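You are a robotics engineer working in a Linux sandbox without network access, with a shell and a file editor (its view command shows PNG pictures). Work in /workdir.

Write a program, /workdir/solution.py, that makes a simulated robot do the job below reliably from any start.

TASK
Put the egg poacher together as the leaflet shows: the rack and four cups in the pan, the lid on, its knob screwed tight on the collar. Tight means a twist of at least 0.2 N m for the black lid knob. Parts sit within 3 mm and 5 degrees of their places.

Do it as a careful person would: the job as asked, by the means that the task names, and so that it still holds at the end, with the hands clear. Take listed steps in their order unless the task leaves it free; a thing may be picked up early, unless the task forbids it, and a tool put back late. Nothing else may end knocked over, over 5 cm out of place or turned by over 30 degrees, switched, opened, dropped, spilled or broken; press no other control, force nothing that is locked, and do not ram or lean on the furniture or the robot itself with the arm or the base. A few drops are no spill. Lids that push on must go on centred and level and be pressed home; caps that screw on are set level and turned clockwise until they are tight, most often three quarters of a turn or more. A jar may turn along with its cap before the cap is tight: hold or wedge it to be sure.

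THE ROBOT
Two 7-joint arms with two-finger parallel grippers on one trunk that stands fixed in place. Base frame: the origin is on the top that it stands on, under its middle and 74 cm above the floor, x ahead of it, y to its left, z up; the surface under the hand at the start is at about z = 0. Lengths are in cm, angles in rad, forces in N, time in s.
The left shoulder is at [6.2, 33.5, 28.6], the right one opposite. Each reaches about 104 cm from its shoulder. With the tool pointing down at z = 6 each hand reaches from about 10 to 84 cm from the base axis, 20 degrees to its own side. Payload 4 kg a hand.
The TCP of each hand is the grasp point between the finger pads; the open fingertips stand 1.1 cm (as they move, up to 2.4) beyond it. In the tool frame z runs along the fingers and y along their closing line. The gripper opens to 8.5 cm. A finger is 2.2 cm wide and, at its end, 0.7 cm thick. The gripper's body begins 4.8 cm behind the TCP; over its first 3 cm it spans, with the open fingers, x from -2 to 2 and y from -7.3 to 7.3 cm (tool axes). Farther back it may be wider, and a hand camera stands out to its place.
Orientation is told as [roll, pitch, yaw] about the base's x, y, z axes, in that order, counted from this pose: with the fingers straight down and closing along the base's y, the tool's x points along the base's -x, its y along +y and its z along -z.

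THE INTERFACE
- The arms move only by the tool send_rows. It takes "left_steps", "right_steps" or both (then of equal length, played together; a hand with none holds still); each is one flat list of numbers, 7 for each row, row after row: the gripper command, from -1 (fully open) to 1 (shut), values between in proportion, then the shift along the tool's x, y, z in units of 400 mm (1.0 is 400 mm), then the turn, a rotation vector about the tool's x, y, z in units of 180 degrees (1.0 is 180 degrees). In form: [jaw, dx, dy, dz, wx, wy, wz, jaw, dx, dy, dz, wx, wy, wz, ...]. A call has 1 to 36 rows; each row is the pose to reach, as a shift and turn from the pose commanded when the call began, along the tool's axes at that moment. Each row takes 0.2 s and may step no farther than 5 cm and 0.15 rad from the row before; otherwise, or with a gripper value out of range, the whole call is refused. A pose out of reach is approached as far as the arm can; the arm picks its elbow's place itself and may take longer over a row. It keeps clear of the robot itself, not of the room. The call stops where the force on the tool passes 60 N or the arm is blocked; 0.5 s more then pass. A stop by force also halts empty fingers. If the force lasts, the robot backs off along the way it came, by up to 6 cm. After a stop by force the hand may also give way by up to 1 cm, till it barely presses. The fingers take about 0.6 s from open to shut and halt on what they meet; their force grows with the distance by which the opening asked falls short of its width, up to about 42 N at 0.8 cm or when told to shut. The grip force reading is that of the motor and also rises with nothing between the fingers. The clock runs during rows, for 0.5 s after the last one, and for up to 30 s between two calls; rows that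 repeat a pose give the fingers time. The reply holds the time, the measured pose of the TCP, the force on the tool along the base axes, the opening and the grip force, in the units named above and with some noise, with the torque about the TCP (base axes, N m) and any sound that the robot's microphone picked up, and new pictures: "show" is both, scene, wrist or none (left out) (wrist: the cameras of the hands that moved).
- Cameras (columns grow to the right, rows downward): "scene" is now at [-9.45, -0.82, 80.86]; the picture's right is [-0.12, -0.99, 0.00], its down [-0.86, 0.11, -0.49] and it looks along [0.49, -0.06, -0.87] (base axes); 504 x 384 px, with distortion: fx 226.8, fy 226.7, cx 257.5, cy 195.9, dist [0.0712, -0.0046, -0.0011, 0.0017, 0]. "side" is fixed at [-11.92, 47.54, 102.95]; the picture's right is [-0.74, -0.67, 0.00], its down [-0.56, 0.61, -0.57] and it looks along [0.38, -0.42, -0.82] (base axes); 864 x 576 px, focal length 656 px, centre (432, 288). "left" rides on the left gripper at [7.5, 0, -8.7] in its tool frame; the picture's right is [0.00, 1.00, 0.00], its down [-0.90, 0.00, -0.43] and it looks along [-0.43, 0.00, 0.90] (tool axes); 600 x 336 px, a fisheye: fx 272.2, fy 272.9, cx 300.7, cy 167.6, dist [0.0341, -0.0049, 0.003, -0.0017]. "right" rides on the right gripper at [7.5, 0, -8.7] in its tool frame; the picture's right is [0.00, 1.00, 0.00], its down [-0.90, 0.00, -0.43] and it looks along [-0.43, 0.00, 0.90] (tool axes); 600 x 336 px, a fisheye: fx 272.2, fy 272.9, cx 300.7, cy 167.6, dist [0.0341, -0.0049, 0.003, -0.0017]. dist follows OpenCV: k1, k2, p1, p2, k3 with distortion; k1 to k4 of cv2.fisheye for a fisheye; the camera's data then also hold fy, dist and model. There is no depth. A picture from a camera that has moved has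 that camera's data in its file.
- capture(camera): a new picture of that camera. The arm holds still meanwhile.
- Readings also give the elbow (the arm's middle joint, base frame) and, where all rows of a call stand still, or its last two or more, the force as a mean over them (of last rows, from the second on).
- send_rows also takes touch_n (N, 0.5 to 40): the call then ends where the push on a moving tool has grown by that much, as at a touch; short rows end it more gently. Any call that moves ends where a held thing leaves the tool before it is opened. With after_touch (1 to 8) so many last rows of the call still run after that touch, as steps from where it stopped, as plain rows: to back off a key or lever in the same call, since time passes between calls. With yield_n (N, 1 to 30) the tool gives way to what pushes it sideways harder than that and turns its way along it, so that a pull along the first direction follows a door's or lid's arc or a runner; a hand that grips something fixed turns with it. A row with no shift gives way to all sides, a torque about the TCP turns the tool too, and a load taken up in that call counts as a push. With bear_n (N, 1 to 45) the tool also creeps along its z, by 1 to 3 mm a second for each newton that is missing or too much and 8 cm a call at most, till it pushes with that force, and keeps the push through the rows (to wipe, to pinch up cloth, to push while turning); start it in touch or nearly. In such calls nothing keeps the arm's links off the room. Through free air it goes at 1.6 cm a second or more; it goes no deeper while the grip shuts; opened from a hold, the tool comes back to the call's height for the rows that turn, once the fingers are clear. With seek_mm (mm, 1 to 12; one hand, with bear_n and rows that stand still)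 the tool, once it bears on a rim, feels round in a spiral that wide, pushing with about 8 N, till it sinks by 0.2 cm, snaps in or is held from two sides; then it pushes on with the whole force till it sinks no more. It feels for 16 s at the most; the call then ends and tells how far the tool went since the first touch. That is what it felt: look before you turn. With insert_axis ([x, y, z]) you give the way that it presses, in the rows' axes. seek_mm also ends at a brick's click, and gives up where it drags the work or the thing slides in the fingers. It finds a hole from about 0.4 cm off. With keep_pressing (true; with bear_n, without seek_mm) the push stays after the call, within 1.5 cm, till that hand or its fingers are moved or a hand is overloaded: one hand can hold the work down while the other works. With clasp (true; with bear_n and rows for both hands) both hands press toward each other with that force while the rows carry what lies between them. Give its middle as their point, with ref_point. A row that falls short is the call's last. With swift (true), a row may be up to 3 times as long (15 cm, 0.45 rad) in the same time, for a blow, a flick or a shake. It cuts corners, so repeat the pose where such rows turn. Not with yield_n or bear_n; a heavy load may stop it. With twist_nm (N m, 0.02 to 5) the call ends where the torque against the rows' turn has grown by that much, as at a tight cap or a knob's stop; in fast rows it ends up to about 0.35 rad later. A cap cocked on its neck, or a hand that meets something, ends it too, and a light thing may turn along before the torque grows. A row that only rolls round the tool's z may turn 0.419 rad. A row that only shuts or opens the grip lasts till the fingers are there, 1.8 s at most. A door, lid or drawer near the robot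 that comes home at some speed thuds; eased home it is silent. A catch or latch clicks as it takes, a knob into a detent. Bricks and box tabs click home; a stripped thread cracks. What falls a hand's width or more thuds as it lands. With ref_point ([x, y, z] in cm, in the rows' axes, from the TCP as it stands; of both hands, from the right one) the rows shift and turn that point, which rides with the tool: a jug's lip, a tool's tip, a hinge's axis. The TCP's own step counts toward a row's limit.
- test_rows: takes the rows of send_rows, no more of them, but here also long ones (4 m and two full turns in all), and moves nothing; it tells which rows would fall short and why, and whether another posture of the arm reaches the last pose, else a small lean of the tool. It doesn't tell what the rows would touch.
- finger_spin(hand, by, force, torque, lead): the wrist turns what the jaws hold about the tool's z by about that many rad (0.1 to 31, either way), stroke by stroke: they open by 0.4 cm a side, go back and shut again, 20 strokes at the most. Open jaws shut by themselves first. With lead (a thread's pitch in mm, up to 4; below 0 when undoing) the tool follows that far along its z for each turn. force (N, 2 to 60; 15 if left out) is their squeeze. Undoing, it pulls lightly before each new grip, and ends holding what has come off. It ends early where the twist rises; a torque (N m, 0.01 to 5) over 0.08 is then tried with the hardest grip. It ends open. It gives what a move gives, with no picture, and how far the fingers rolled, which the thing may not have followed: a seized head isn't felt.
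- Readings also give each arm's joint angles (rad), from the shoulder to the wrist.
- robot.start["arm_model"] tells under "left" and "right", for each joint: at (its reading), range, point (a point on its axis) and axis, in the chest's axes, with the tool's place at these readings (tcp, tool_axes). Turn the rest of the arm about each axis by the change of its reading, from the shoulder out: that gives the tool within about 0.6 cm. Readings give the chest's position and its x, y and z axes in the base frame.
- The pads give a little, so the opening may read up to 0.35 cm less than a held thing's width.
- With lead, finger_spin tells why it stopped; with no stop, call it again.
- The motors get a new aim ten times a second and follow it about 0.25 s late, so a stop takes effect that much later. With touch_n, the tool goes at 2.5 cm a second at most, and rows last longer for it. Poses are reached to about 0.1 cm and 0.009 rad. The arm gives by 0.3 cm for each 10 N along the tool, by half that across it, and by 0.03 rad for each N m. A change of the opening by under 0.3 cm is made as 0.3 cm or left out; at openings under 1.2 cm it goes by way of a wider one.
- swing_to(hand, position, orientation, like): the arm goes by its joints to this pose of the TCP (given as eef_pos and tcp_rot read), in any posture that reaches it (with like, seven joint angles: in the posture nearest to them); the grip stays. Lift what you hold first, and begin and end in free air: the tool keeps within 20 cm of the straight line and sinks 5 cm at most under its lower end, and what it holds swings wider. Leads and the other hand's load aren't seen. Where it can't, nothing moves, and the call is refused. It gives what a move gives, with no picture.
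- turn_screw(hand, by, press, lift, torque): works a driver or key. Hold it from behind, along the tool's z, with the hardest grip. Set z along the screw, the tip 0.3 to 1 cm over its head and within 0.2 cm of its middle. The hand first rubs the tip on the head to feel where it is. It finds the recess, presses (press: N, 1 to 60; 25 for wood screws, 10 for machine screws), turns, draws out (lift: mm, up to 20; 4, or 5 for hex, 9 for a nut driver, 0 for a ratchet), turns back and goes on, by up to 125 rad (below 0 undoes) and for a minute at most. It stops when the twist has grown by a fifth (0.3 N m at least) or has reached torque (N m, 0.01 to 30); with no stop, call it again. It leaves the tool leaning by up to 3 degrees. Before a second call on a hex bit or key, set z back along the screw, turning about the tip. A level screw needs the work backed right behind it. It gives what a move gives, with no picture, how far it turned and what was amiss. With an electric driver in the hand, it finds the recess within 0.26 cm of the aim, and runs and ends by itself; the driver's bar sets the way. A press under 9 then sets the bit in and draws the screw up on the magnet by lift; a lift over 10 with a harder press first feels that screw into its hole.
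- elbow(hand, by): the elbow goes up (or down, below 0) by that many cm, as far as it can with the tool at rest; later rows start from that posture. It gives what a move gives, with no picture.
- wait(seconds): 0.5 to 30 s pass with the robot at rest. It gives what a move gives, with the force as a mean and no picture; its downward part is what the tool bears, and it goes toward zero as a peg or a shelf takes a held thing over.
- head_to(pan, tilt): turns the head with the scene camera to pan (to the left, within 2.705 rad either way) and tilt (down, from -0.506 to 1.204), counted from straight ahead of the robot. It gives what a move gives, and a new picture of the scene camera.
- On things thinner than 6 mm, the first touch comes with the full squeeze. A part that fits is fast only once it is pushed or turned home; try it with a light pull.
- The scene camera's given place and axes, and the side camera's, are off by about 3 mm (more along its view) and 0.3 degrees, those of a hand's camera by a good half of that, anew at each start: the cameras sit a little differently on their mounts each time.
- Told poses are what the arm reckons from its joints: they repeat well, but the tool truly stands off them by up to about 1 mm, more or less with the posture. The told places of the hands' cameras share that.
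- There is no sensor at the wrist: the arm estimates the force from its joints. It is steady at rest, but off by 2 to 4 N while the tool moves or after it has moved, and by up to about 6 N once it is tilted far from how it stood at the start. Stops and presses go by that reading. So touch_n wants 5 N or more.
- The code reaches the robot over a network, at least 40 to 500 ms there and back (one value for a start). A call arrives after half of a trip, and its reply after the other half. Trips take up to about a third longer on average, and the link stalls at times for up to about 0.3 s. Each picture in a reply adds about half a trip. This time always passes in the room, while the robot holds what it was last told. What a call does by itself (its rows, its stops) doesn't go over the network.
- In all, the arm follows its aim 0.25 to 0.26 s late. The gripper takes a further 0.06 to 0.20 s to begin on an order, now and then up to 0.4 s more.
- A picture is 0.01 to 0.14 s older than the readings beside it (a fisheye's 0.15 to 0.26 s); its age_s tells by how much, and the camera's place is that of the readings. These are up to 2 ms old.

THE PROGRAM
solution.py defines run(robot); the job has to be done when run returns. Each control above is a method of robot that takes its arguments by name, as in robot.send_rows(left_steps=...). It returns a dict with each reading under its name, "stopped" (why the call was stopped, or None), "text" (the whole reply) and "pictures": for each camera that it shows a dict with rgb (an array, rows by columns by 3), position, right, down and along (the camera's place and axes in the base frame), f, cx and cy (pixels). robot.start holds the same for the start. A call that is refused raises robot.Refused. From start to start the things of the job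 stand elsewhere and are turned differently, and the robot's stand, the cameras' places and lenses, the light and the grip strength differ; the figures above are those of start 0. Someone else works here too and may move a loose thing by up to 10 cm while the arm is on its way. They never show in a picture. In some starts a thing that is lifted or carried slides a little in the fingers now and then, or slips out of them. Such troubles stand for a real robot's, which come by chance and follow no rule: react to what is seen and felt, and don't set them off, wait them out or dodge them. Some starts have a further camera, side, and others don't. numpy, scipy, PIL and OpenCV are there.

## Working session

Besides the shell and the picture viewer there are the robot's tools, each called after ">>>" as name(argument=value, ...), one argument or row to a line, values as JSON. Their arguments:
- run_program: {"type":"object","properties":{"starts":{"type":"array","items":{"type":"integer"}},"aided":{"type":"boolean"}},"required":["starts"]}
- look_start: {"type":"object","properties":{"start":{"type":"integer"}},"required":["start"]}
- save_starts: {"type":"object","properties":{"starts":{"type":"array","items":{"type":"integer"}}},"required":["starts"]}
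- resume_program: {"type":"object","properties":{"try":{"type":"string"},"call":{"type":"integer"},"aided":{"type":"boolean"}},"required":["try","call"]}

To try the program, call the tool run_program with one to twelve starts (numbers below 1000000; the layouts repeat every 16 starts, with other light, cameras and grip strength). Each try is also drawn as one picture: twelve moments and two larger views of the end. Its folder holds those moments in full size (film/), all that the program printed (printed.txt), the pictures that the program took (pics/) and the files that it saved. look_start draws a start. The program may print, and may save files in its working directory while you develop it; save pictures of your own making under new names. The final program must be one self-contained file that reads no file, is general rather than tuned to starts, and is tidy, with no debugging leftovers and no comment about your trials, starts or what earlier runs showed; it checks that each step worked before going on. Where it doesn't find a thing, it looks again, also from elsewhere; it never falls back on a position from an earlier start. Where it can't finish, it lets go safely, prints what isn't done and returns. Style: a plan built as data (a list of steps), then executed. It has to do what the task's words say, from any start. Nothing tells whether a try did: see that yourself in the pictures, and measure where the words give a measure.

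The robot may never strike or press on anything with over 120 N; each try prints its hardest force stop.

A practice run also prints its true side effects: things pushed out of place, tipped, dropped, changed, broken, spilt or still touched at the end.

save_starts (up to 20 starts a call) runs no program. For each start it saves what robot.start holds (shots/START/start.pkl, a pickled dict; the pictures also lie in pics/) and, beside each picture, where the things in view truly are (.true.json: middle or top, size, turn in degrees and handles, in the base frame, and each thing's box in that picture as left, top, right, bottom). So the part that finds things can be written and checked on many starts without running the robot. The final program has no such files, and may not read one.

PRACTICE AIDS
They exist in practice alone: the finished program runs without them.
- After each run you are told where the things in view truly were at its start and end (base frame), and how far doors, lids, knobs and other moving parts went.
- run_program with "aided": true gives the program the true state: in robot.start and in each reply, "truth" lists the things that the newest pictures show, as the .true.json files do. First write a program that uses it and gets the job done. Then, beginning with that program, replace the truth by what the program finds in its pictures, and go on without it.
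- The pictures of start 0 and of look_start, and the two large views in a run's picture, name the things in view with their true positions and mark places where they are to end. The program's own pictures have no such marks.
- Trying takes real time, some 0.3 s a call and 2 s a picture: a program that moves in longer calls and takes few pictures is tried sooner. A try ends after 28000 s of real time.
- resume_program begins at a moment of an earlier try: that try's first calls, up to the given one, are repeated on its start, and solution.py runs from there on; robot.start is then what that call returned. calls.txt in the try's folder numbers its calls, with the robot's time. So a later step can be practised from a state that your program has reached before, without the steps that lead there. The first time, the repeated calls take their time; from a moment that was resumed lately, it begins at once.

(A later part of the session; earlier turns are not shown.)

View /workdir/m0.png

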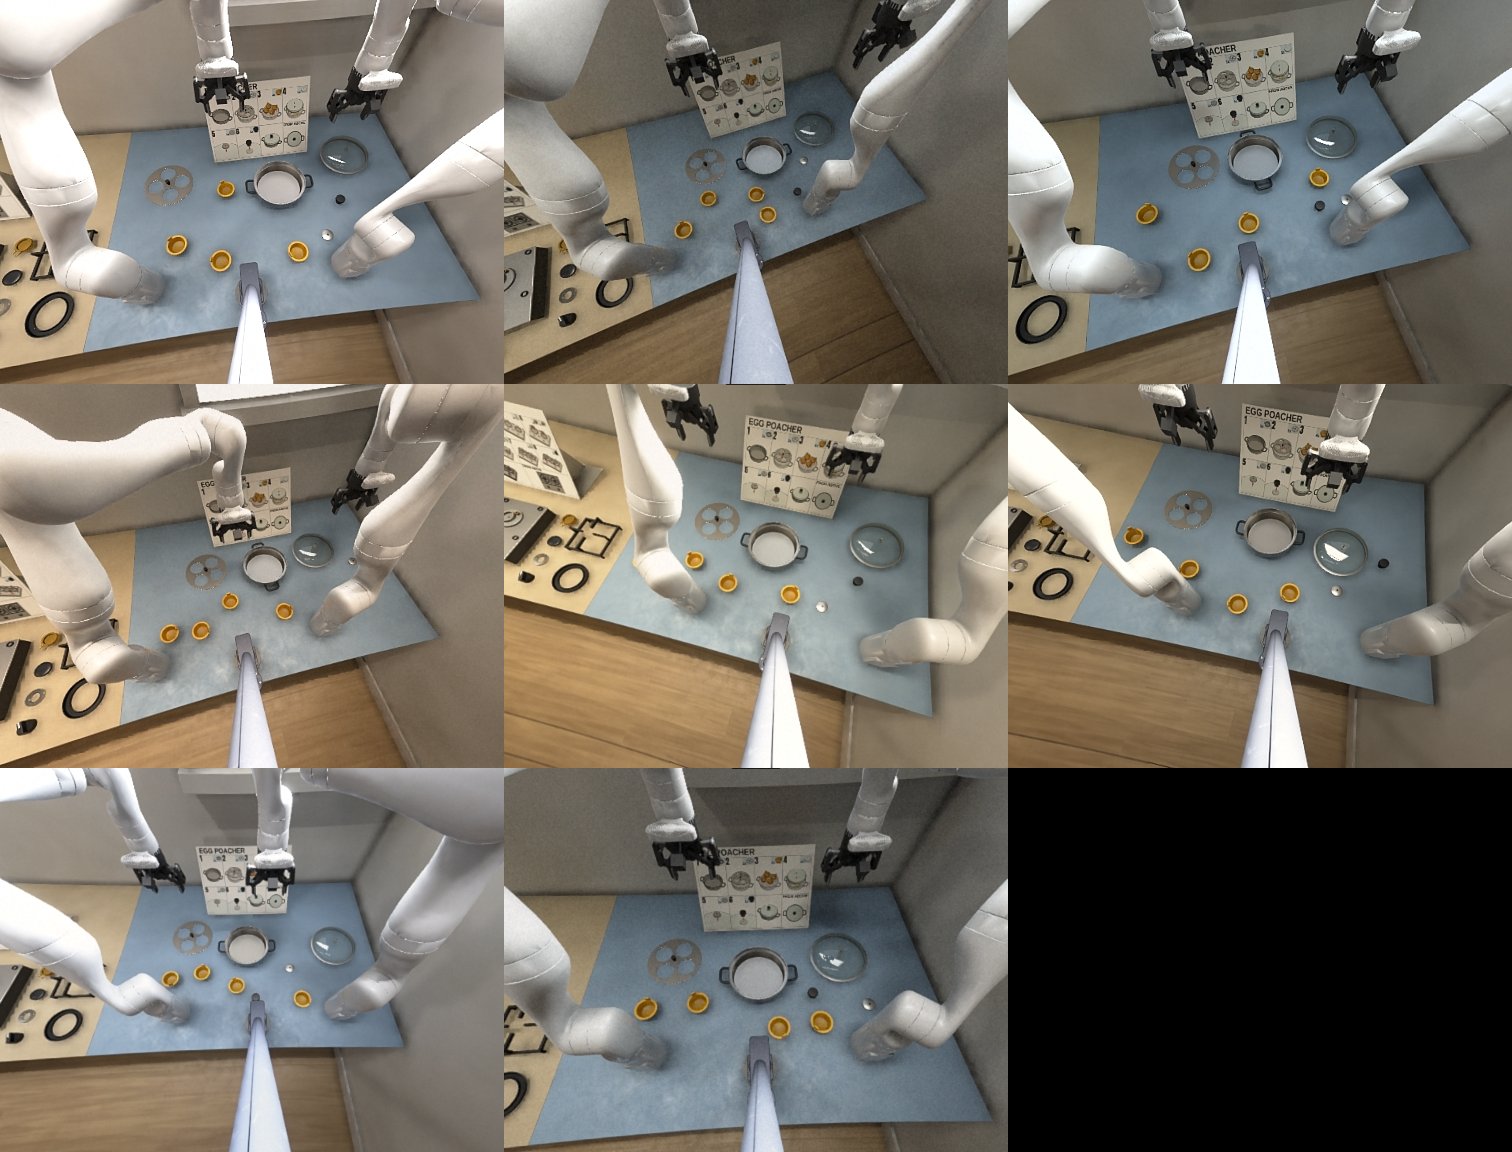

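View /workdir/m1.png

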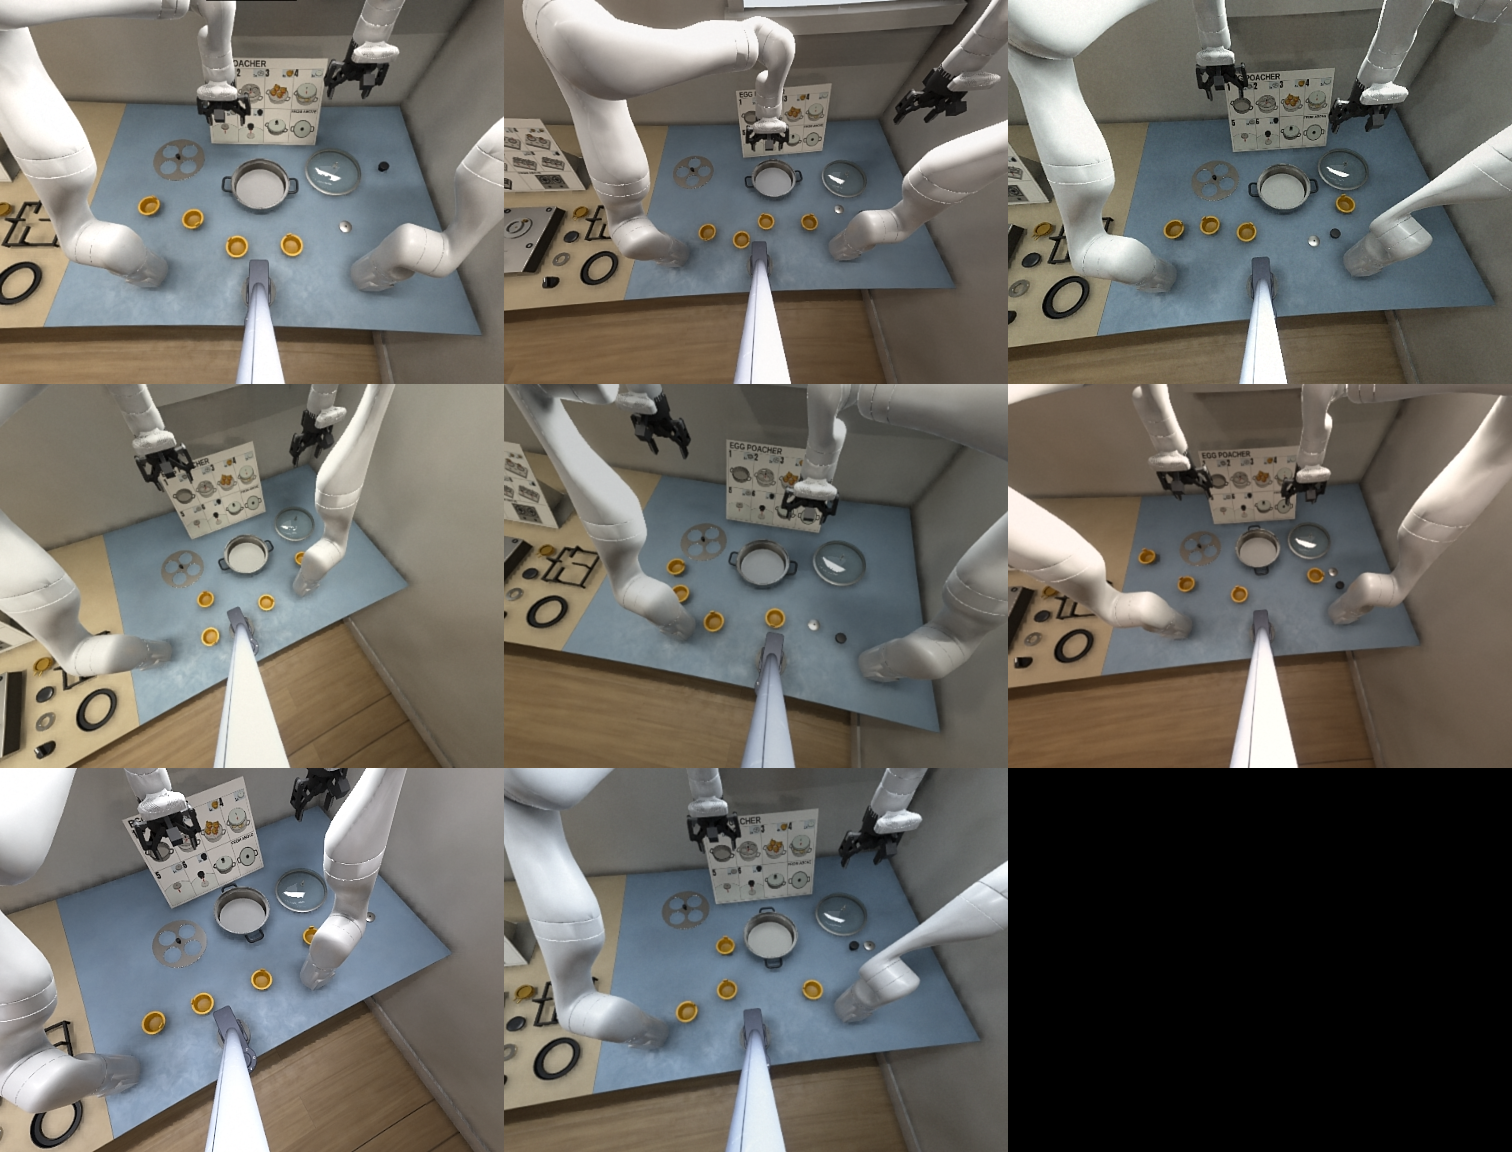

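```bash
cd /workdir; mkdir -p dev; cat > dev/cam.py <<'E'
import numpy as np, cv2, json, pickle
def project(c, P):
    P=np.asarray(P,float); d=P-np.asarray(c['position'])
    X=d@np.asarray(c['right']); Y=d@np.asarray(c['down']); Z=d@np.asarray(c['along'])
    fx=c['f']; fy=c.get('fy',fx); m=c.get('model')
    if m=='fisheye':
        r=np.hypot(X,Y); th=np.arctan2(r,Z); k=c['dist']; t2=th*th
        td=th*(1+t2*(k[0]+t2*(k[1]+t2*(k[2]+t2*k[3])))); s=td/np.maximum(r,1e-9)
        x=X*s;y=Y*s
    else:
        x=X/Z;y=Y/Z
        if m=='radial':
            k1,k2,p1,p2,k3=c['dist']; r2=x*x+y*y; g=1+r2*(k1+r2*(k2+r2*k3))
            x,y=x*g+2*p1*x*y+p2*(r2+2*x*x), y*g+p1*(r2+2*y*y)+2*p2*x*y
    return np.stack([fx*x+c['cx'],fy*y+c['cy']],-1)
def warp(c,o,u,v,w,h,s):
    a,b=np.meshgrid((np.arange(int(w*s))+.5)/s-w/2,(np.arange(int(h*s))+.5)/s-h/2)
    P=np.asarray(o)+a[...,None]*np.asarray(u)+b[...,None]*np.asarray(v)
    uv=project(c,P).astype(np.float32)
    return cv2.remap(c['rgb'],uv[...,0],uv[...,1],cv2.INTER_CUBIC)
def load(p):
    c=json.load(open(p+'.json')); c['rgb']=cv2.imread(p+'.png')[...,::-1].copy(); return c
E
python3 -c "
import sys; sys.path.insert(0,'dev')
from cam import *
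out=[]
for s,cam,y in [(4,'right',9.4),(10,'left',-11.5),(8,'left',-1.2),(12,'right',9.4)]:
    c=load(f'shots/{s}/pics/000_{cam}')
    out.append(warp(c,[64.5,y,13.3],[0,-1,0],[-0.45,0,-0.89],46,34,17))
cv2.imwrite('m0.png',np.vstack([np.hstack(out[:2]),np.hstack(out[2:])])[...,::-1])
"
```

```text
(no output)
```

View /workdir/m0.png

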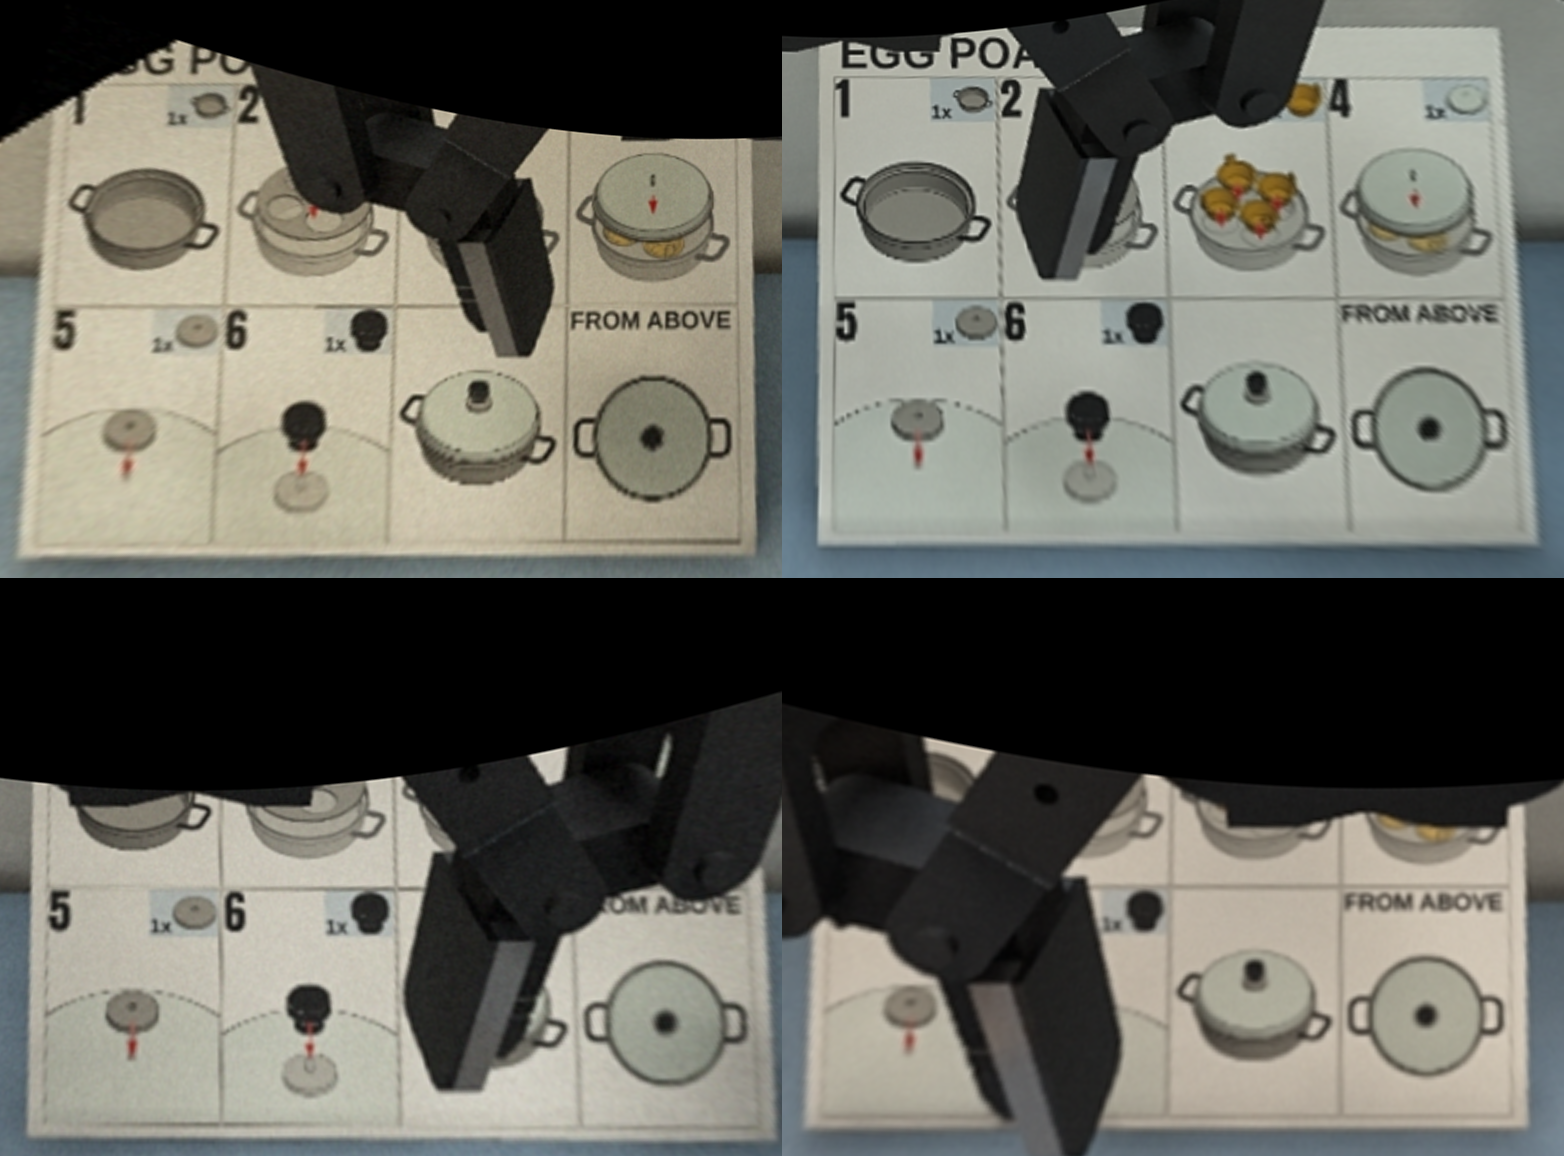

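```bash
cd /workdir; cat > dev/lib0.py <<'E'
import numpy as np, json, pickle
from scipy.spatial.transform import Rotation as Rot
R0=np.diag([-1.,1,-1])
def rot(rpy): return Rot.from_euler('xyz',rpy).as_matrix()@R0
def rpy(R): return Rot.from_matrix(R@R0).as_euler('xyz')
class Bot:
    def __init__(s,robot):
        s.r=robot; s.last=robot.start; s.jaw={'left':-1,'right':-1}; s.truth={}; s.note(robot.start)
    def note(s,r):
        for k,v in r.items():
            if k not in('pictures',): s.last={**s.last,k:v}
        return r
    def pose(s,h): return np.array(s.last[h+'_eef_pos']),rot(s.last[h+'_tcp_rot'])
    def rows(s,h,p,R,step=4.5,ang=0.14,jaw=None):
        p0,Ra=s.pose(h); d=Ra.T@(np.array(p)-p0); w=Rot.from_matrix(Ra.T@R).as_rotvec()
        n=max(1,int(np.ceil(max(np.linalg.norm(d)/step,np.linalg.norm(w)/ang))))
        j=s.jaw[h] if jaw is None else jaw
        return [[j,*(d*k/n/40),*(w*k/n/np.pi)] for k in range(1,n+1)]
    def send(s,h,rows,**kw):
        return s.note(s.r.send_rows(**{h+'_steps':[float(x) for r in rows for x in r]},**kw))
    def move(s,h,p,R,step=4.5,**kw):
        while True:
            rows=s.rows(h,p,R,step)
            r=s.send(h,rows[:36],**kw)
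            if len(rows)<=36 or r['stopped']: break
        q,Q=s.pose(h)
        print(h,'move',np.round(p,2),'err',np.round(q-p,2),round(Rot.from_matrix(Q.T@R).magnitude(),3),r['stopped'],s.last[h+'_joint angles'],s.last[h+'_wrist_force'])
        return r
    def grip(s,h,j,n=1):
        s.jaw[h]=j
        r=s.send(h,[[j,0,0,0,0,0,0]]*n)
        print(h,'grip',j,s.last[h+'_gripper_width'],s.last[h+'_grasp_force']); return r
    def snap(s,h): return s.note(s.r.capture(camera=h))['pictures'][h]
    def view(s,h,target,dist,tilt,yaw,aim=0.0):
        R=rot([0,-tilt,yaw])
        cam=np.array([7.5,0,-8.7]); a=np.arctan2(.43,.9)-aim; ax=np.array([-np.sin(a),0,np.cos(a)])
        p=np.array(target)-R@(cam+dist*ax)
        s.move(h,p,R); return s.snap(h)
E
cat dev/lib0.py > solution.py; cat >> solution.py <<'E'
def run(robot):
    b=Bot(robot)
    print(robot.start.keys()); print(robot.start.get('truth'))
    L,Rr='left','right'
    b.move(Rr,[42,-36,28],rot([0,0,0]))
    # leaflet
    r=b.view(L,[64,-1.2,13.3],36,0.65,0,0.1)
    b.view(L,[66,-4,19],24,0.65,0,0.25)
    b.view(L,[62,-1,8],24,0.5,0,0.25)
    # pan
    b.view(L,[35.6,-0.1,4],24,0,0,0.3)
    b.view(L,[35.6,-0.1,4],22,0.5,-0.8,0.2)
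    b.move(L,[45,25,25],rot([0,0,0]))
    b.view(L,[48.9,31.8,1],22,0,0,0.3)
    b.view(L,[48.9,31.8,1],18,0.7,0,0.2)
    b.move(L,[45,25,25],rot([0,0,0]))
    b.view(L,[22.7,22.4,2],19,0,-1.0,0.1)
    b.move(L,[35,15,25],rot([0,0,0]))
    b.view(L,[13.3,7,2],19,0,-1.5,0.1)
    b.view(L,[13.3,7,2],19,0.7,-1.5,0.2)
    b.move(L,[35,25,25],rot([0,0,0]))
    b.view(Rr,[43.8,-27.5,4],24,0,0,0.3)
    b.view(Rr,[43.8,-27.5,5],16,0,0,0.0)
    b.view(Rr,[43.8,-27.5,4],20,0.75,0.3,0.2)
    b.move(Rr,[42,-40,20],rot([0,0,0]))
    b.view(Rr,[45.4,-46.1,1.5],16,0,0,0.0)
    b.view(Rr,[45.4,-46.1,1.5],16,0.75,0,0.3)
    b.move(Rr,[42,-40,25],rot([0,0,0]))
    b.view(Rr,[21.6,-29.2,.5],18,-0.45,0.,0.0)
    r=b.send(Rr,[[-1,0,0,0,0,0,0]]); print(r['text']); print(r.keys())
E
```

```text
(no output)
```

>>> run_program(
  starts=[8],
  aided=true,
)

```text
start 8: the program ran to its end; ended at 66 s after 40 calls; force stops 0; side effects: none; picture: runs/002_start8/film.png
truly, at the start (base frame, cm): poacher pan middle [35.6, -0.1, 2.8], turned -91.0 degrees; poacher rack middle [48.9, 31.8, 1.4], turned 3.0 degrees; poaching cup middle [13.3, 7.0, 2.3], turned 51.0 degrees; poaching cup middle [22.7, 22.4, 2.3], turned -137.0 degrees; poaching cup middle [27.3, 38.0, 2.3], turned -31.0 degrees; poaching cup middle [14.1, -10.5, 2.3], turned 17.0 degrees; glass poacher lid middle [43.8, -27.5, 3.3], turned -87.0 degrees; steel lid collar middle [21.6, -29.2, 0.5], turned 80.0 degrees; black lid knob middle [45.4, -46.1, 1.4], turned -38.0 degrees; egg poacher leaflet middle [66.4, -1.2, 13.3], turned -90.0 degrees
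truly, at the end (base frame, cm): poacher pan middle [35.6, -0.1, 2.8], turned -91.0 degrees; poacher rack middle [48.9, 31.8, 1.4], turned 3.0 degrees; poaching cup middle [13.3, 7.0, 2.3], turned 51.0 degrees; poaching cup middle [22.7, 22.4, 2.3], turned -137.0 degrees; poaching cup middle [27.3, 38.0, 2.3], turned -31.0 degrees; poaching cup middle [14.1, -10.5, 2.3], turned 17.0 degrees; glass poacher lid middle [43.8, -27.5, 3.3], turned -87.0 degrees; steel lid collar middle [21.6, -29.2, 0.5], turned 80.0 degrees; black lid knob middle [45.4, -46.1, 1.4], turned -38.0 degrees; egg poacher leaflet middle [66.4, -1.2, 13.3], turned -90.0 degrees
-1.14] 0.31 None [0.141, 0.239, 0.105, 2.532, 0.92, -0.14, 2.328] [0.1, -0.1, 0.2]
right move [ 42 -40  20] err [-0.06  0.03  0.05] 0.006 None [-1.025, 0.539, -1.196, 1.897, 0.562, 1.096, 2.745] [-1.0, 1.3, -1.1]
right move [ 46.   -46.1    7.24] err [-0.83  1.4   4.45] 0.024 stopped in row 4 (right hand): the arm was blocked (upper arm on something outside); the commanded pose is now the measured one [-0.904, 0.691, -0.948, 1.906, 0.735, 0.92, 2.74] [-0.3, 0.4, -1.1]
right move [ 44.33 -46.1   10.25] err [-0.07  0.37  0.26] 0.229 stopped in row 6 (right hand): the arm was blocked (upper arm on something outside); the commanded pose is now the measured one [-1.183, 0.609, -0.934, 2.409, 2.143, 0.309, 1.524] [1.4, -0.7, 0.7]
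right move [ 42 -40  25] err [-0.1   0.    0.05] 0.009 None [0.494, 0.236, 0.843, 1.855, 2.95, -1.126, 0.415] [-0.4, 0.2, -0.5]
right move [ 24.65 -29.2    7.4 ] err [-0.06  0.09 -0.02] 0.008 None [0.574, 0.599, 0.618, 2.265, 2.735, -0.89, 0.38] [-0.8, -0.4, 0.1]
time_s: 65.5
left_eef_pos: [34.98, 24.96, 25.03]
left_tcp_rot: [-0.002, -0.004, -0.002]
left_wrist_force: [-0.4, -0.2, 1.2]
left_mean force: [-0.39, -0.1, 1.34]
left_moment: [-0.02, -0.14, -0.05]
left_gripper_width: 8.53
left_grasp_force: 0.0
left_joint angles: [-0.852, 0.661, -1.754, 1.977, 0.667, 1.356, 2.032]
left_elbow: [21.7, 52.9, 62.2]
right_eef_pos: [24.64, -29.13, 7.41]
right_tcp_rot: [0.0, 0.454, 0.005]
right_wrist_force: [-0.9, -0.3, 0.0]
right_mean force: [-0.89, -0.32, 0.01]
right_moment: [0.12, -0.38, -0.15]
right_gripper_width: 8.53
right_grasp_force: 0.0
right_joint angles: [0.572, 0.597, 0.618, 2.265, 2.735, -0.89, 0.382]
right_elbow: [26.5, -20.61, 63.21]
right joints allow a turn about the tool's z of: [4.538, -2.967]
chest position: [0.02, 0.01, 28.58]
chest axes: [[1.0, 0.0, 0.0], [0.0, 1.0, 0.0], [0.0, 0.0, 1.0]]
head pan, tilt: [0.016, 1.08]
hardest press of base, trunk or arm so far: 85 N
stops so far: 2
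dict_keys(['stopped', 'text', 'time_s', 'left_eef_pos', 'left_tcp_rot', 'left_wrist_force', 'left_mean force', 'left_moment', 'left_gripper_width', 'left_grasp_force', 'left_joint angles', 'left_elbow', 'right_eef_pos', 'right_tcp_rot', 'right_wrist_force', 'right_mean force', 'right_moment', 'right_gripper_width', 'right_grasp_force', 'right_joint angles', 'right_elbow', "right joints allow a turn about the tool's z of", 'chest position', 'chest axes', 'head pan, tilt', 'hardest press of base, trunk or arm so far', 'stops so far', 'truth', 'pictures'])
```

```bash
cd /workdir; ls runs/002_start8 runs/002_start8/pics | head -70 | tr '\n' ' '; cut -c1-260 runs/002_start8/printed.txt | head -28; head -5 runs/002_start8/calls.txt | cut -c1-200
```

```text
runs/002_start8: calls.txt film film.png pics printed.txt solution.py  runs/002_start8/pics: 000_left.json 000_left.png 000_right.json 000_right.png 000_scene.json 000_scene.png 000_side.json 000_side.png 003_left.json 003_left.png 006_left.json 006_left.png 008_left.json 008_left.png 010_left.json 010_left.png 013_left.json 013_left.png 016_left.json 016_left.png 019_left.json 019_left.png 023_left.json 023_left.png 027_left.json 027_left.png 030_left.json 030_left.png 034_right.json 034_right.png 036_right.json 036_right.png 038_right.json 038_right.png 042_right.json 042_right.png 045_right.json 045_right.png 049_right.json 049_right.png dict_keys(['stopped', 'text', 'time_s', 'left_eef_pos', 'left_tcp_rot', 'left_wrist_force', 'left_moment', 'left_gripper_width', 'left_grasp_force', 'left_joint angles', 'left_elbow', 'right_eef_pos', 'right_tcp_rot', 'right_wrist_force', 'right_moment', 'righ
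[{'name': 'poacher pan', 'centre': [35.6, -0.1, 2.8], 'size': [27.9, 20.9, 5.6], 'yaw': -91.0, 'tilt': 0, 'foot_top_z': [0.0, 5.6]}, {'name': 'poacher rack', 'centre': [48.9, 31.8, 1.4], 'size': [19.8, 19.8, 2.8], 'yaw': 3.0, 'tilt': 0, 'foot_top_z': [0.0, 2.8
right move [ 42 -36  28] err [-0.06 -0.03  0.05] 0.004 None [-0.813, 0.264, -0.904, 1.752, 0.216, 1.23, 2.997] [0.0, 0.2, -0.3]
left move [45.03 -1.2  30.49] err [ 0.02 -0.01 -0.05] 0.007 None [0.721, 0.312, -0.405, 1.731, 0.862, 0.984, 1.602] [0.4, 0.6, 0.6]
left move [59.27 -4.   32.53] err [-0.03 -0.02  0.09] 0.003 None [0.59, 0.534, -0.384, 1.325, 0.829, 1.014, 1.908] [-0.9, 0.5, 3.0]
left move [57.37 -1.   22.38] err [0.03 0.01 0.05] 0.008 None [0.504, 0.59, -0.396, 1.503, 0.789, 0.862, 1.878] [0.0, 0.5, 1.9]
left move [39.62 -0.1  19.05] err [-0.03  0.02  0.09] 0.005 None [0.375, 0.574, -0.634, 1.588, 0.374, 1.096, 2.04] [-0.6, 0.3, 1.0]
left move [32.69  2.89 16.12] err [-0.07  0.05  0.06] 0.009 None [0.497, 0.232, -0.426, 2.351, 0.998, 0.157, 2.094] [0.4, -1.6, 1.9]
left move [45 25 25] err [ 0.06 -0.01  0.08] 0.005 None [-0.363, 0.372, -0.766, 1.707, 0.276, 1.178, 2.66] [-0.7, 0.5, -1.0]
left move [53.21 31.8  14.07] err [ 0.07 -0.05 -0.08] 0.005 None [-0.379, 0.658, -0.644, 1.655, 0.461, 0.981, 2.717] [-0.9, -0.1, 0.0]
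left move [45.64 31.8   9.71] err [1.2  0.01 0.72] 0.112 None [0.585, 0.492, 0.721, 2.531, 0.689, -0.492, 2.4] [-0.3, -1.0, 1.3]
left move [45 25 25] err [ 0.05 -0.04  0.07] 0.01 None [-0.529, 0.459, -1.044, 1.705, 0.412, 1.216, 2.52] [0.5, -0.9, 0.4]
left move [23.27 21.51 11.18] err [0.01 0.13 0.01] 0.006 None [-0.41, 0.445, -1.276, 2.491, 0.747, 0.658, 2.669] [-1.0, 0.9, 0.9]
left move [35 15 25] err [ 0.02 -0.01  0.01] 0.003 None [-0.351, 0.337, -1.157, 1.869, 0.335, 1.154, 2.22] [-0.9, 0.1, 0.2]
left move [13.38  5.94 11.18] err [-0.07  0.06 -0.09] 0.008 None [0.442, 0.604, -1.199, 2.283, 0.819, 0.808, 2.435] [0.3, -0.1, 0.9]
left move [13.01 11.06 11.3 ] err [ 0.3  -3.47 -0.02] 0.471 None [0.178, 0.672, -1.506, 2.531, 1.26, 0.726, 1.995] [0.8, -0.6, 1.9]
left move [35 25 25] err [ 0.01 -0.01  0.07] 0.003 None [-0.853, 0.663, -1.752, 1.974, 0.665, 1.358, 2.033] [-0.7, 0.0, 0.9]
right move [ 47.82 -27.5   19.05] err [ 0.05  0.04 -0.08] 0.003 None [-0.414, 0.524, -0.799, 1.747, 0.424, 1.056, 2.609] [-0.9, -0.7, -0.8]
right move [ 44.4  -27.5   10.74] err [ 0.04 -0.04  0.05] 0.002 None [-0.365, 0.588, -0.716, 1.972, 0.543, 0.782, 2.475] [0.0, -0.4, 1.3]
right move [ 38.67 -29.09  13.62] err [ 2.19  0.62 -1.14] 0.31 None [0.141, 0.239, 0.105, 2.532, 0.92, -0.14, 2.328] [0.1, -0.1, 0.2]
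right move [ 42 -40  20] err [-0.06  0.03  0.05] 0.006 None [-1.025, 0.539, -1.196, 1.897, 0.562, 1.096, 2.745] [-1.0, 1.3, -1.1]
right move [ 46.   -46.1    7.24] err [-0.83  1.4   4.45] 0.024 stopped in row 4 (right hand): the arm was blocked (upper arm on something outside); the commanded pose is now the measured one [-0.904, 0.691, -0.948, 1.906, 0.735, 0.92, 2.74] [-0.3, 0.4, -1.1]
right move [ 44.33 -46.1   10.25] err [-0.07  0.37  0.26] 0.229 stopped in row 6 (right hand): the arm was blocked (upper arm on something outside); the commanded pose is now the measured one [-1.183, 0.609, -0.934, 2.409, 2.143, 0.309, 1.524] [1.4, -0.7, 0.7]
right move [ 42 -40  25] err [-0.1   0.    0.05] 0.009 None [0.494, 0.236, 0.843, 1.855, 2.95, -1.126, 0.415] [-0.4, 0.2, -0.5]
right move [ 24.65 -29.2    7.4 ] err [-0.06  0.09 -0.02] 0.008 None [0.574, 0.599, 0.618, 2.265, 2.735, -0.89, 0.38] [-0.8, -0.4, 0.1]
time_s: 65.5
left_eef_pos: [34.98, 24.96, 25.03]
left_tcp_rot: [-0.002, -0.004, -0.002]
1 1.5 s send_rows
2 3.3 s send_rows
3 3.6 s capture
4 5.6 s send_rows
5 5.9 s capture
```

View /workdir/runs/002_start8/film.png

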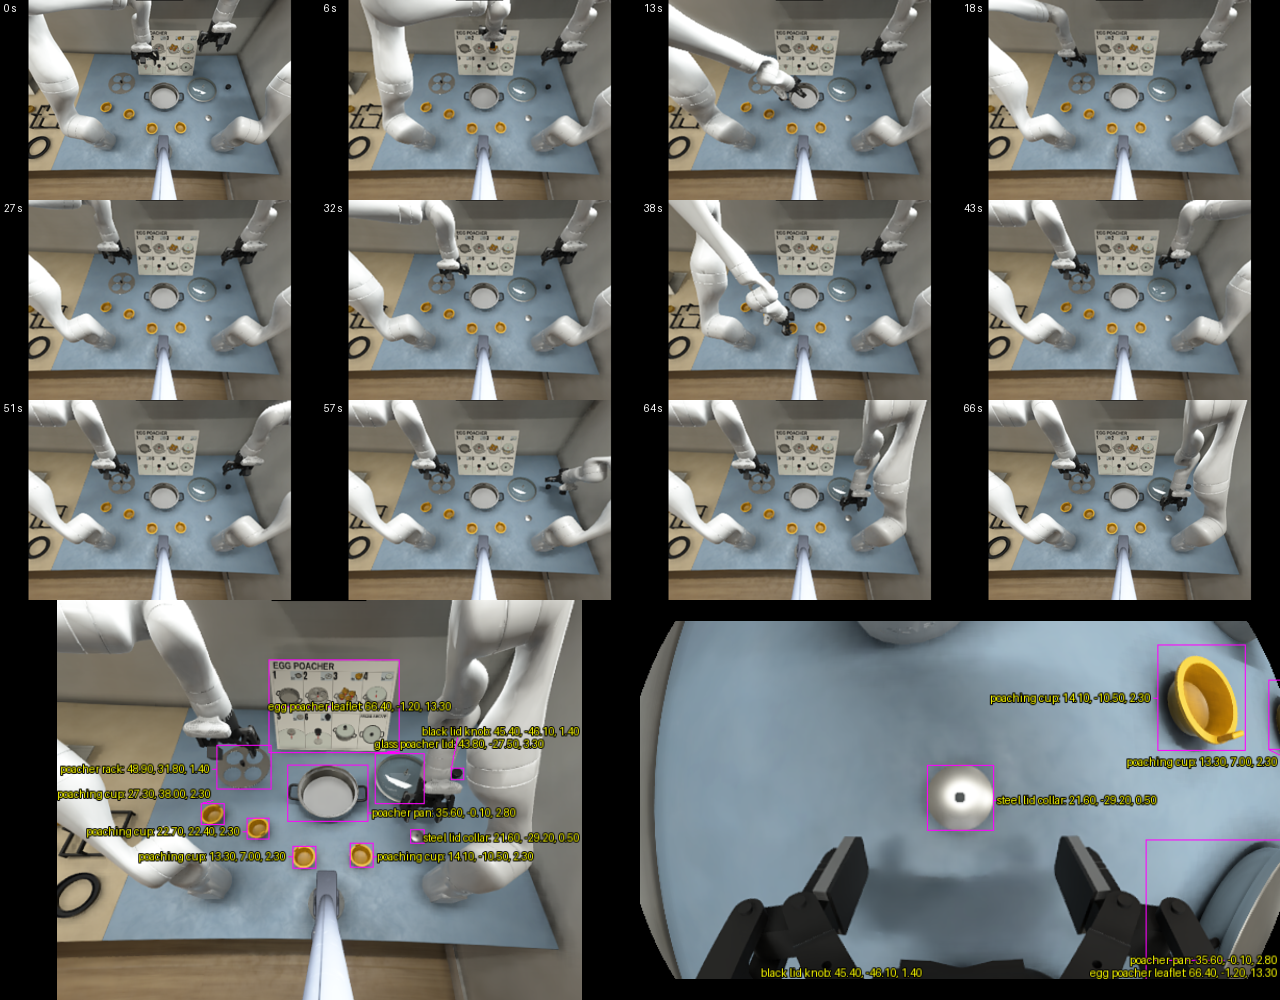

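```bash
cd /workdir; cat > dev/mont.py <<'E'
import sys,cv2,numpy as np
def mont(ims,cols,out):
    h=max(i.shape[0] for i in ims); w=max(i.shape[1] for i in ims)
    ims=[cv2.copyMakeBorder(i,0,h-i.shape[0],0,w-i.shape[1],cv2.BORDER_CONSTANT) for i in ims]
    while len(ims)%cols: ims.append(ims[0]*0)
    cv2.imwrite(out,np.vstack([np.hstack(ims[k:k+cols]) for k in range(0,len(ims),cols)]))
def crop(f,box=None,s=1):
    i=cv2.imread(f)
    if box: i=i[box[1]:box[3],box[0]:box[2]]
    return cv2.resize(i,None,fx=s,fy=s,interpolation=cv2.INTER_CUBIC if s>1 else cv2.INTER_AREA)
if __name__=='__main__':
    d=sys.argv[1]; s=float(sys.argv[2]); cols=int(sys.argv[3])
    ims=[]
    for n in sys.argv[4:]:
        i=crop(f'{d}/pics/{n}.png',None,s); cv2.putText(i,n,(3,12),0,.45,(0,0,255),1); ims.append(i)
    mont(ims,cols,'/workdir/m0.png')
E
python3 dev/mont.py runs/002_start8 1.3 2 006_left 008_left 010_left 013_left 016_left 019_left; cp m0.png m1.png;  python3 dev/mont.py runs/002_start8 1.3 2 023_left 030_left 034_right 036_right 038_right 045_right
```

```text
(no output)
```

View /workdir/m1.png

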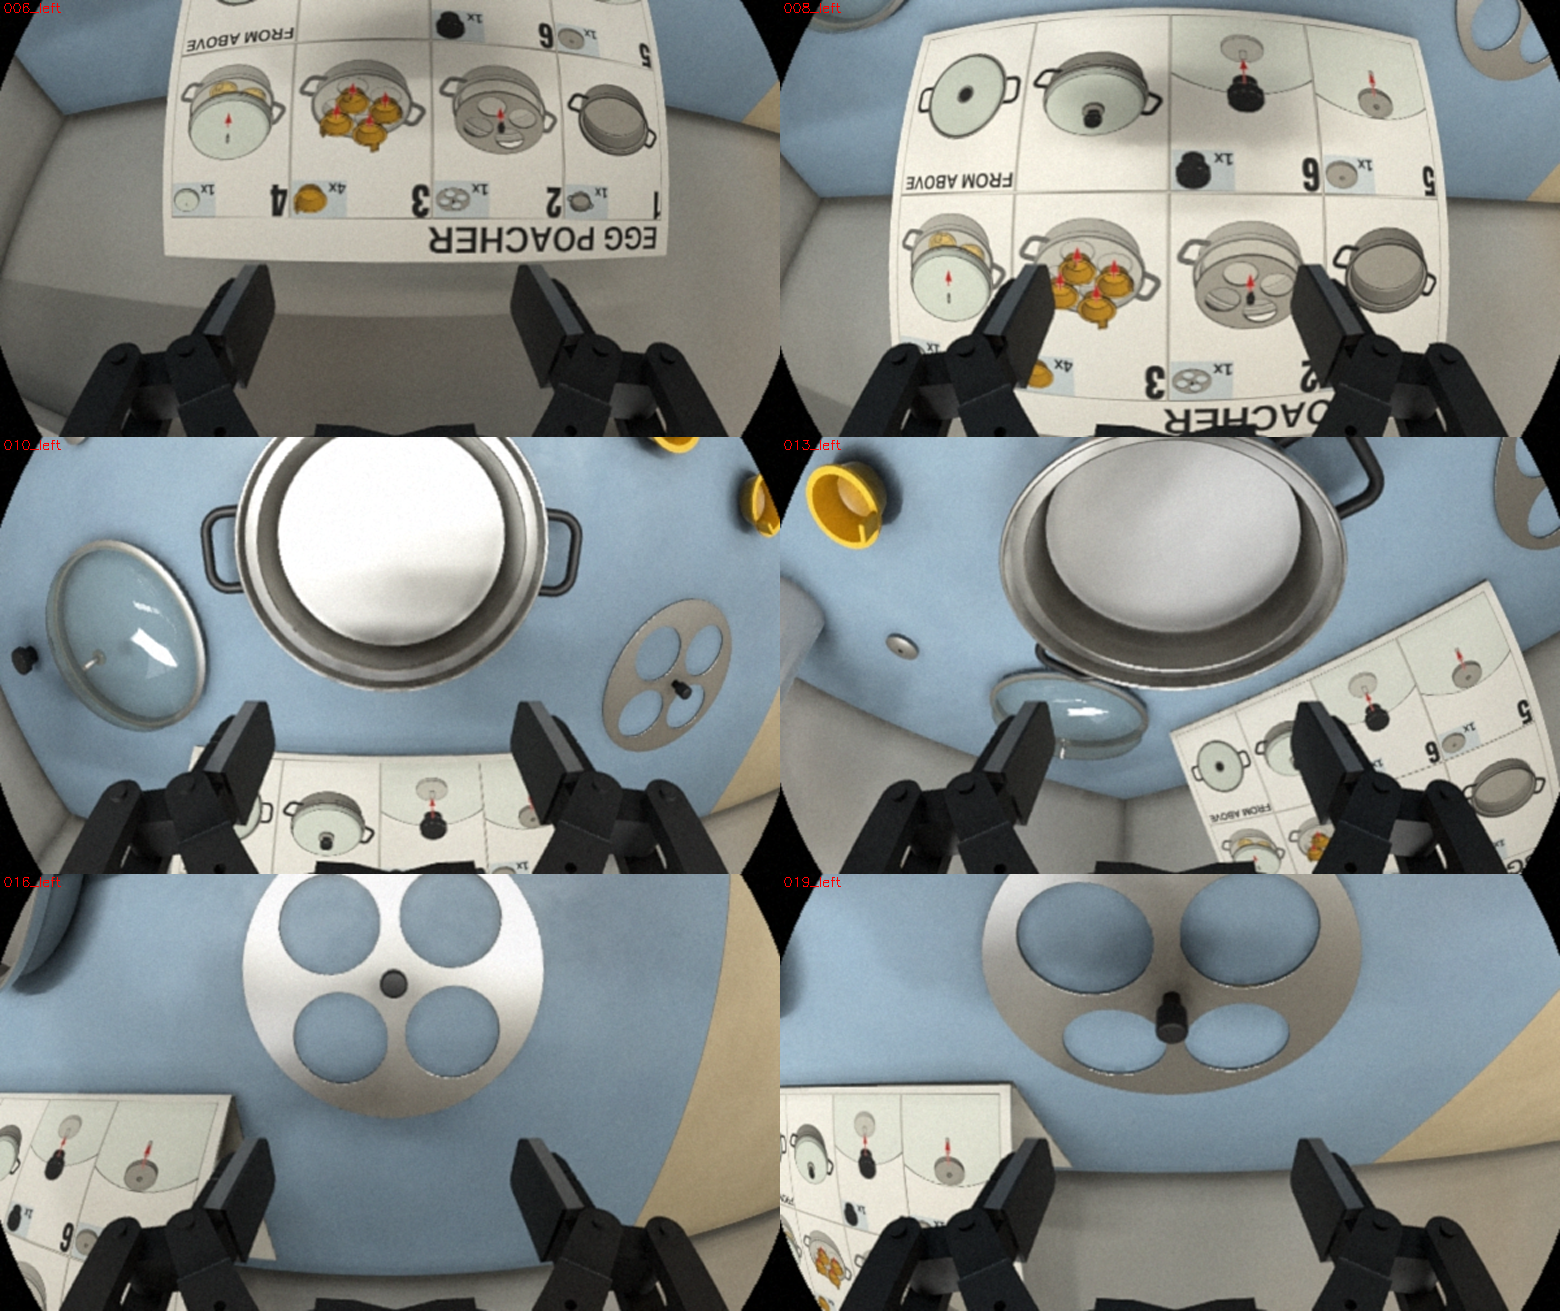

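View /workdir/m0.png

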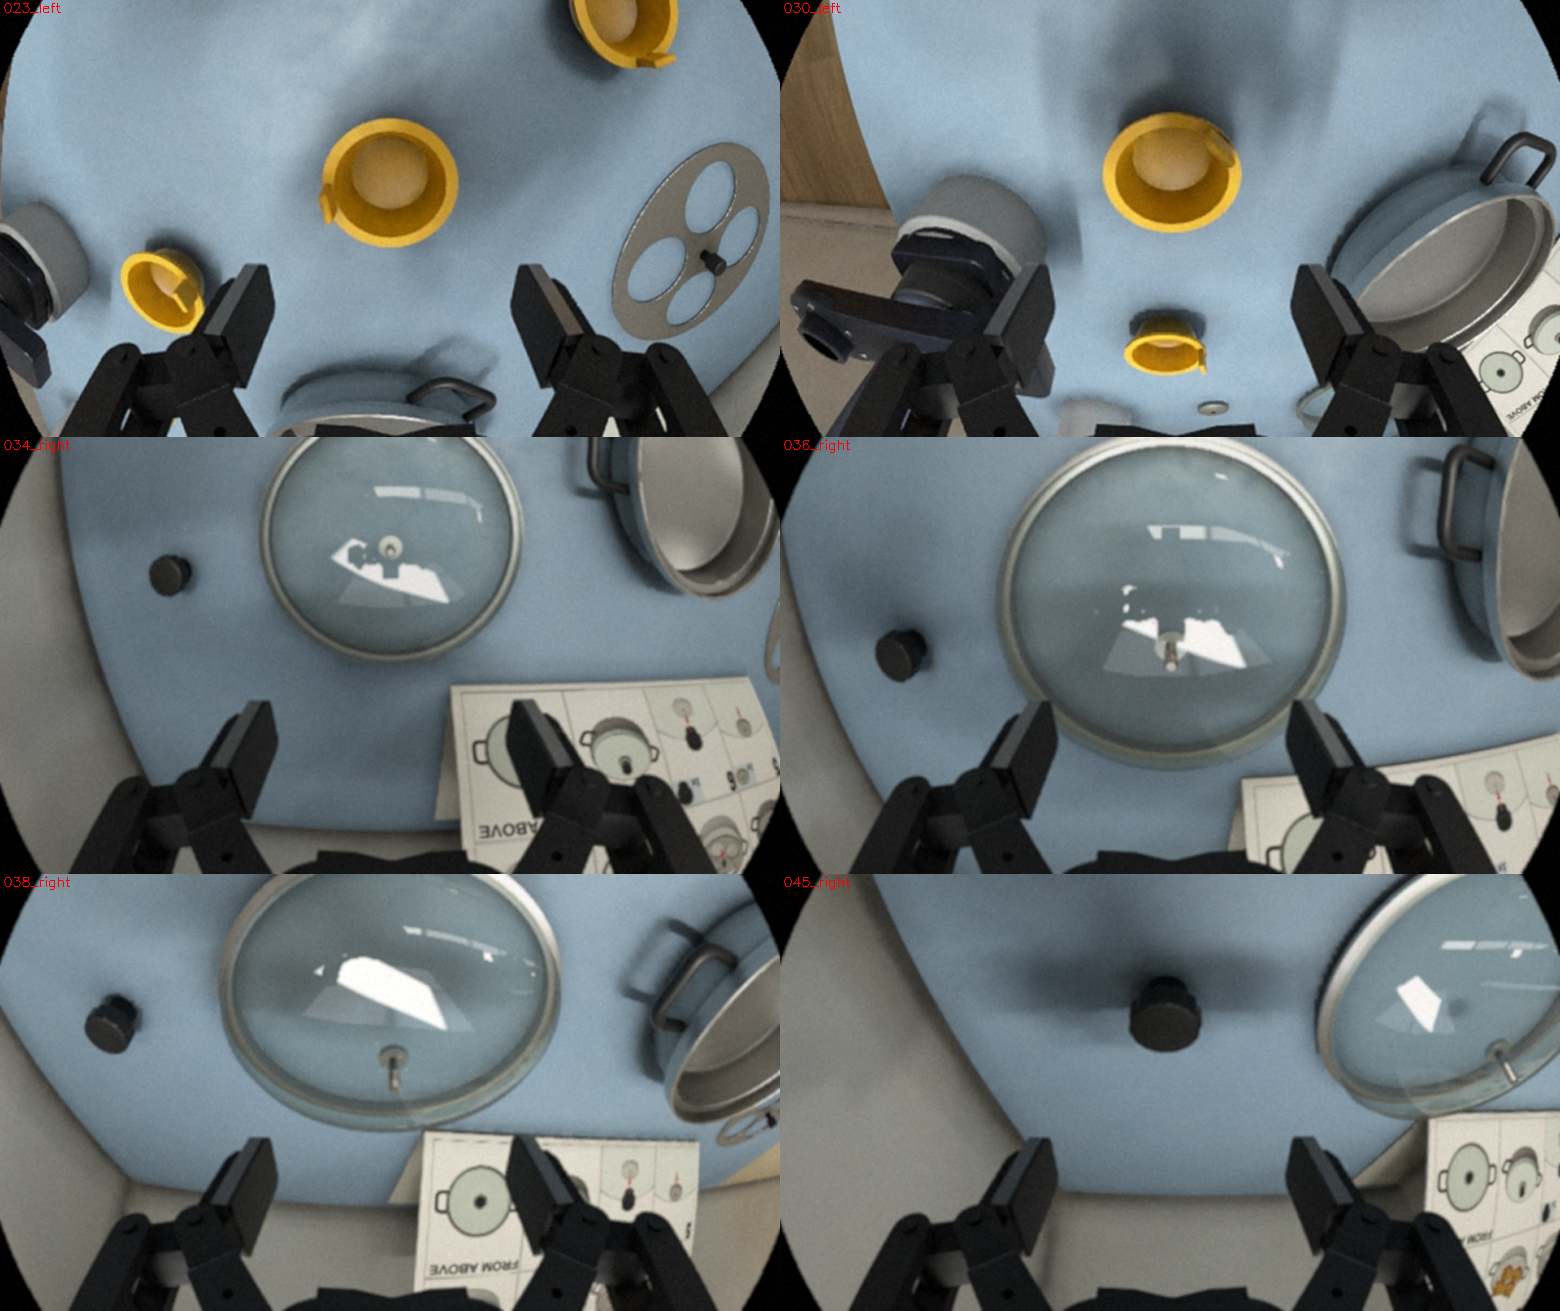

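```bash
cd /workdir; python3 -c "
import sys; sys.path.insert(0,'dev')
from cam import *
out=[]
for n in ['006','008']:
    c=load(f'runs/002_start8/pics/{n}_left')
    out.append(warp(c,[65.8,-1.2,16],[0,-1,0],[-0.42,0,-0.907],42,14,36))
cv2.imwrite('m0.png',np.vstack(out)[...,::-1])
"
```

```text
(no output)
```

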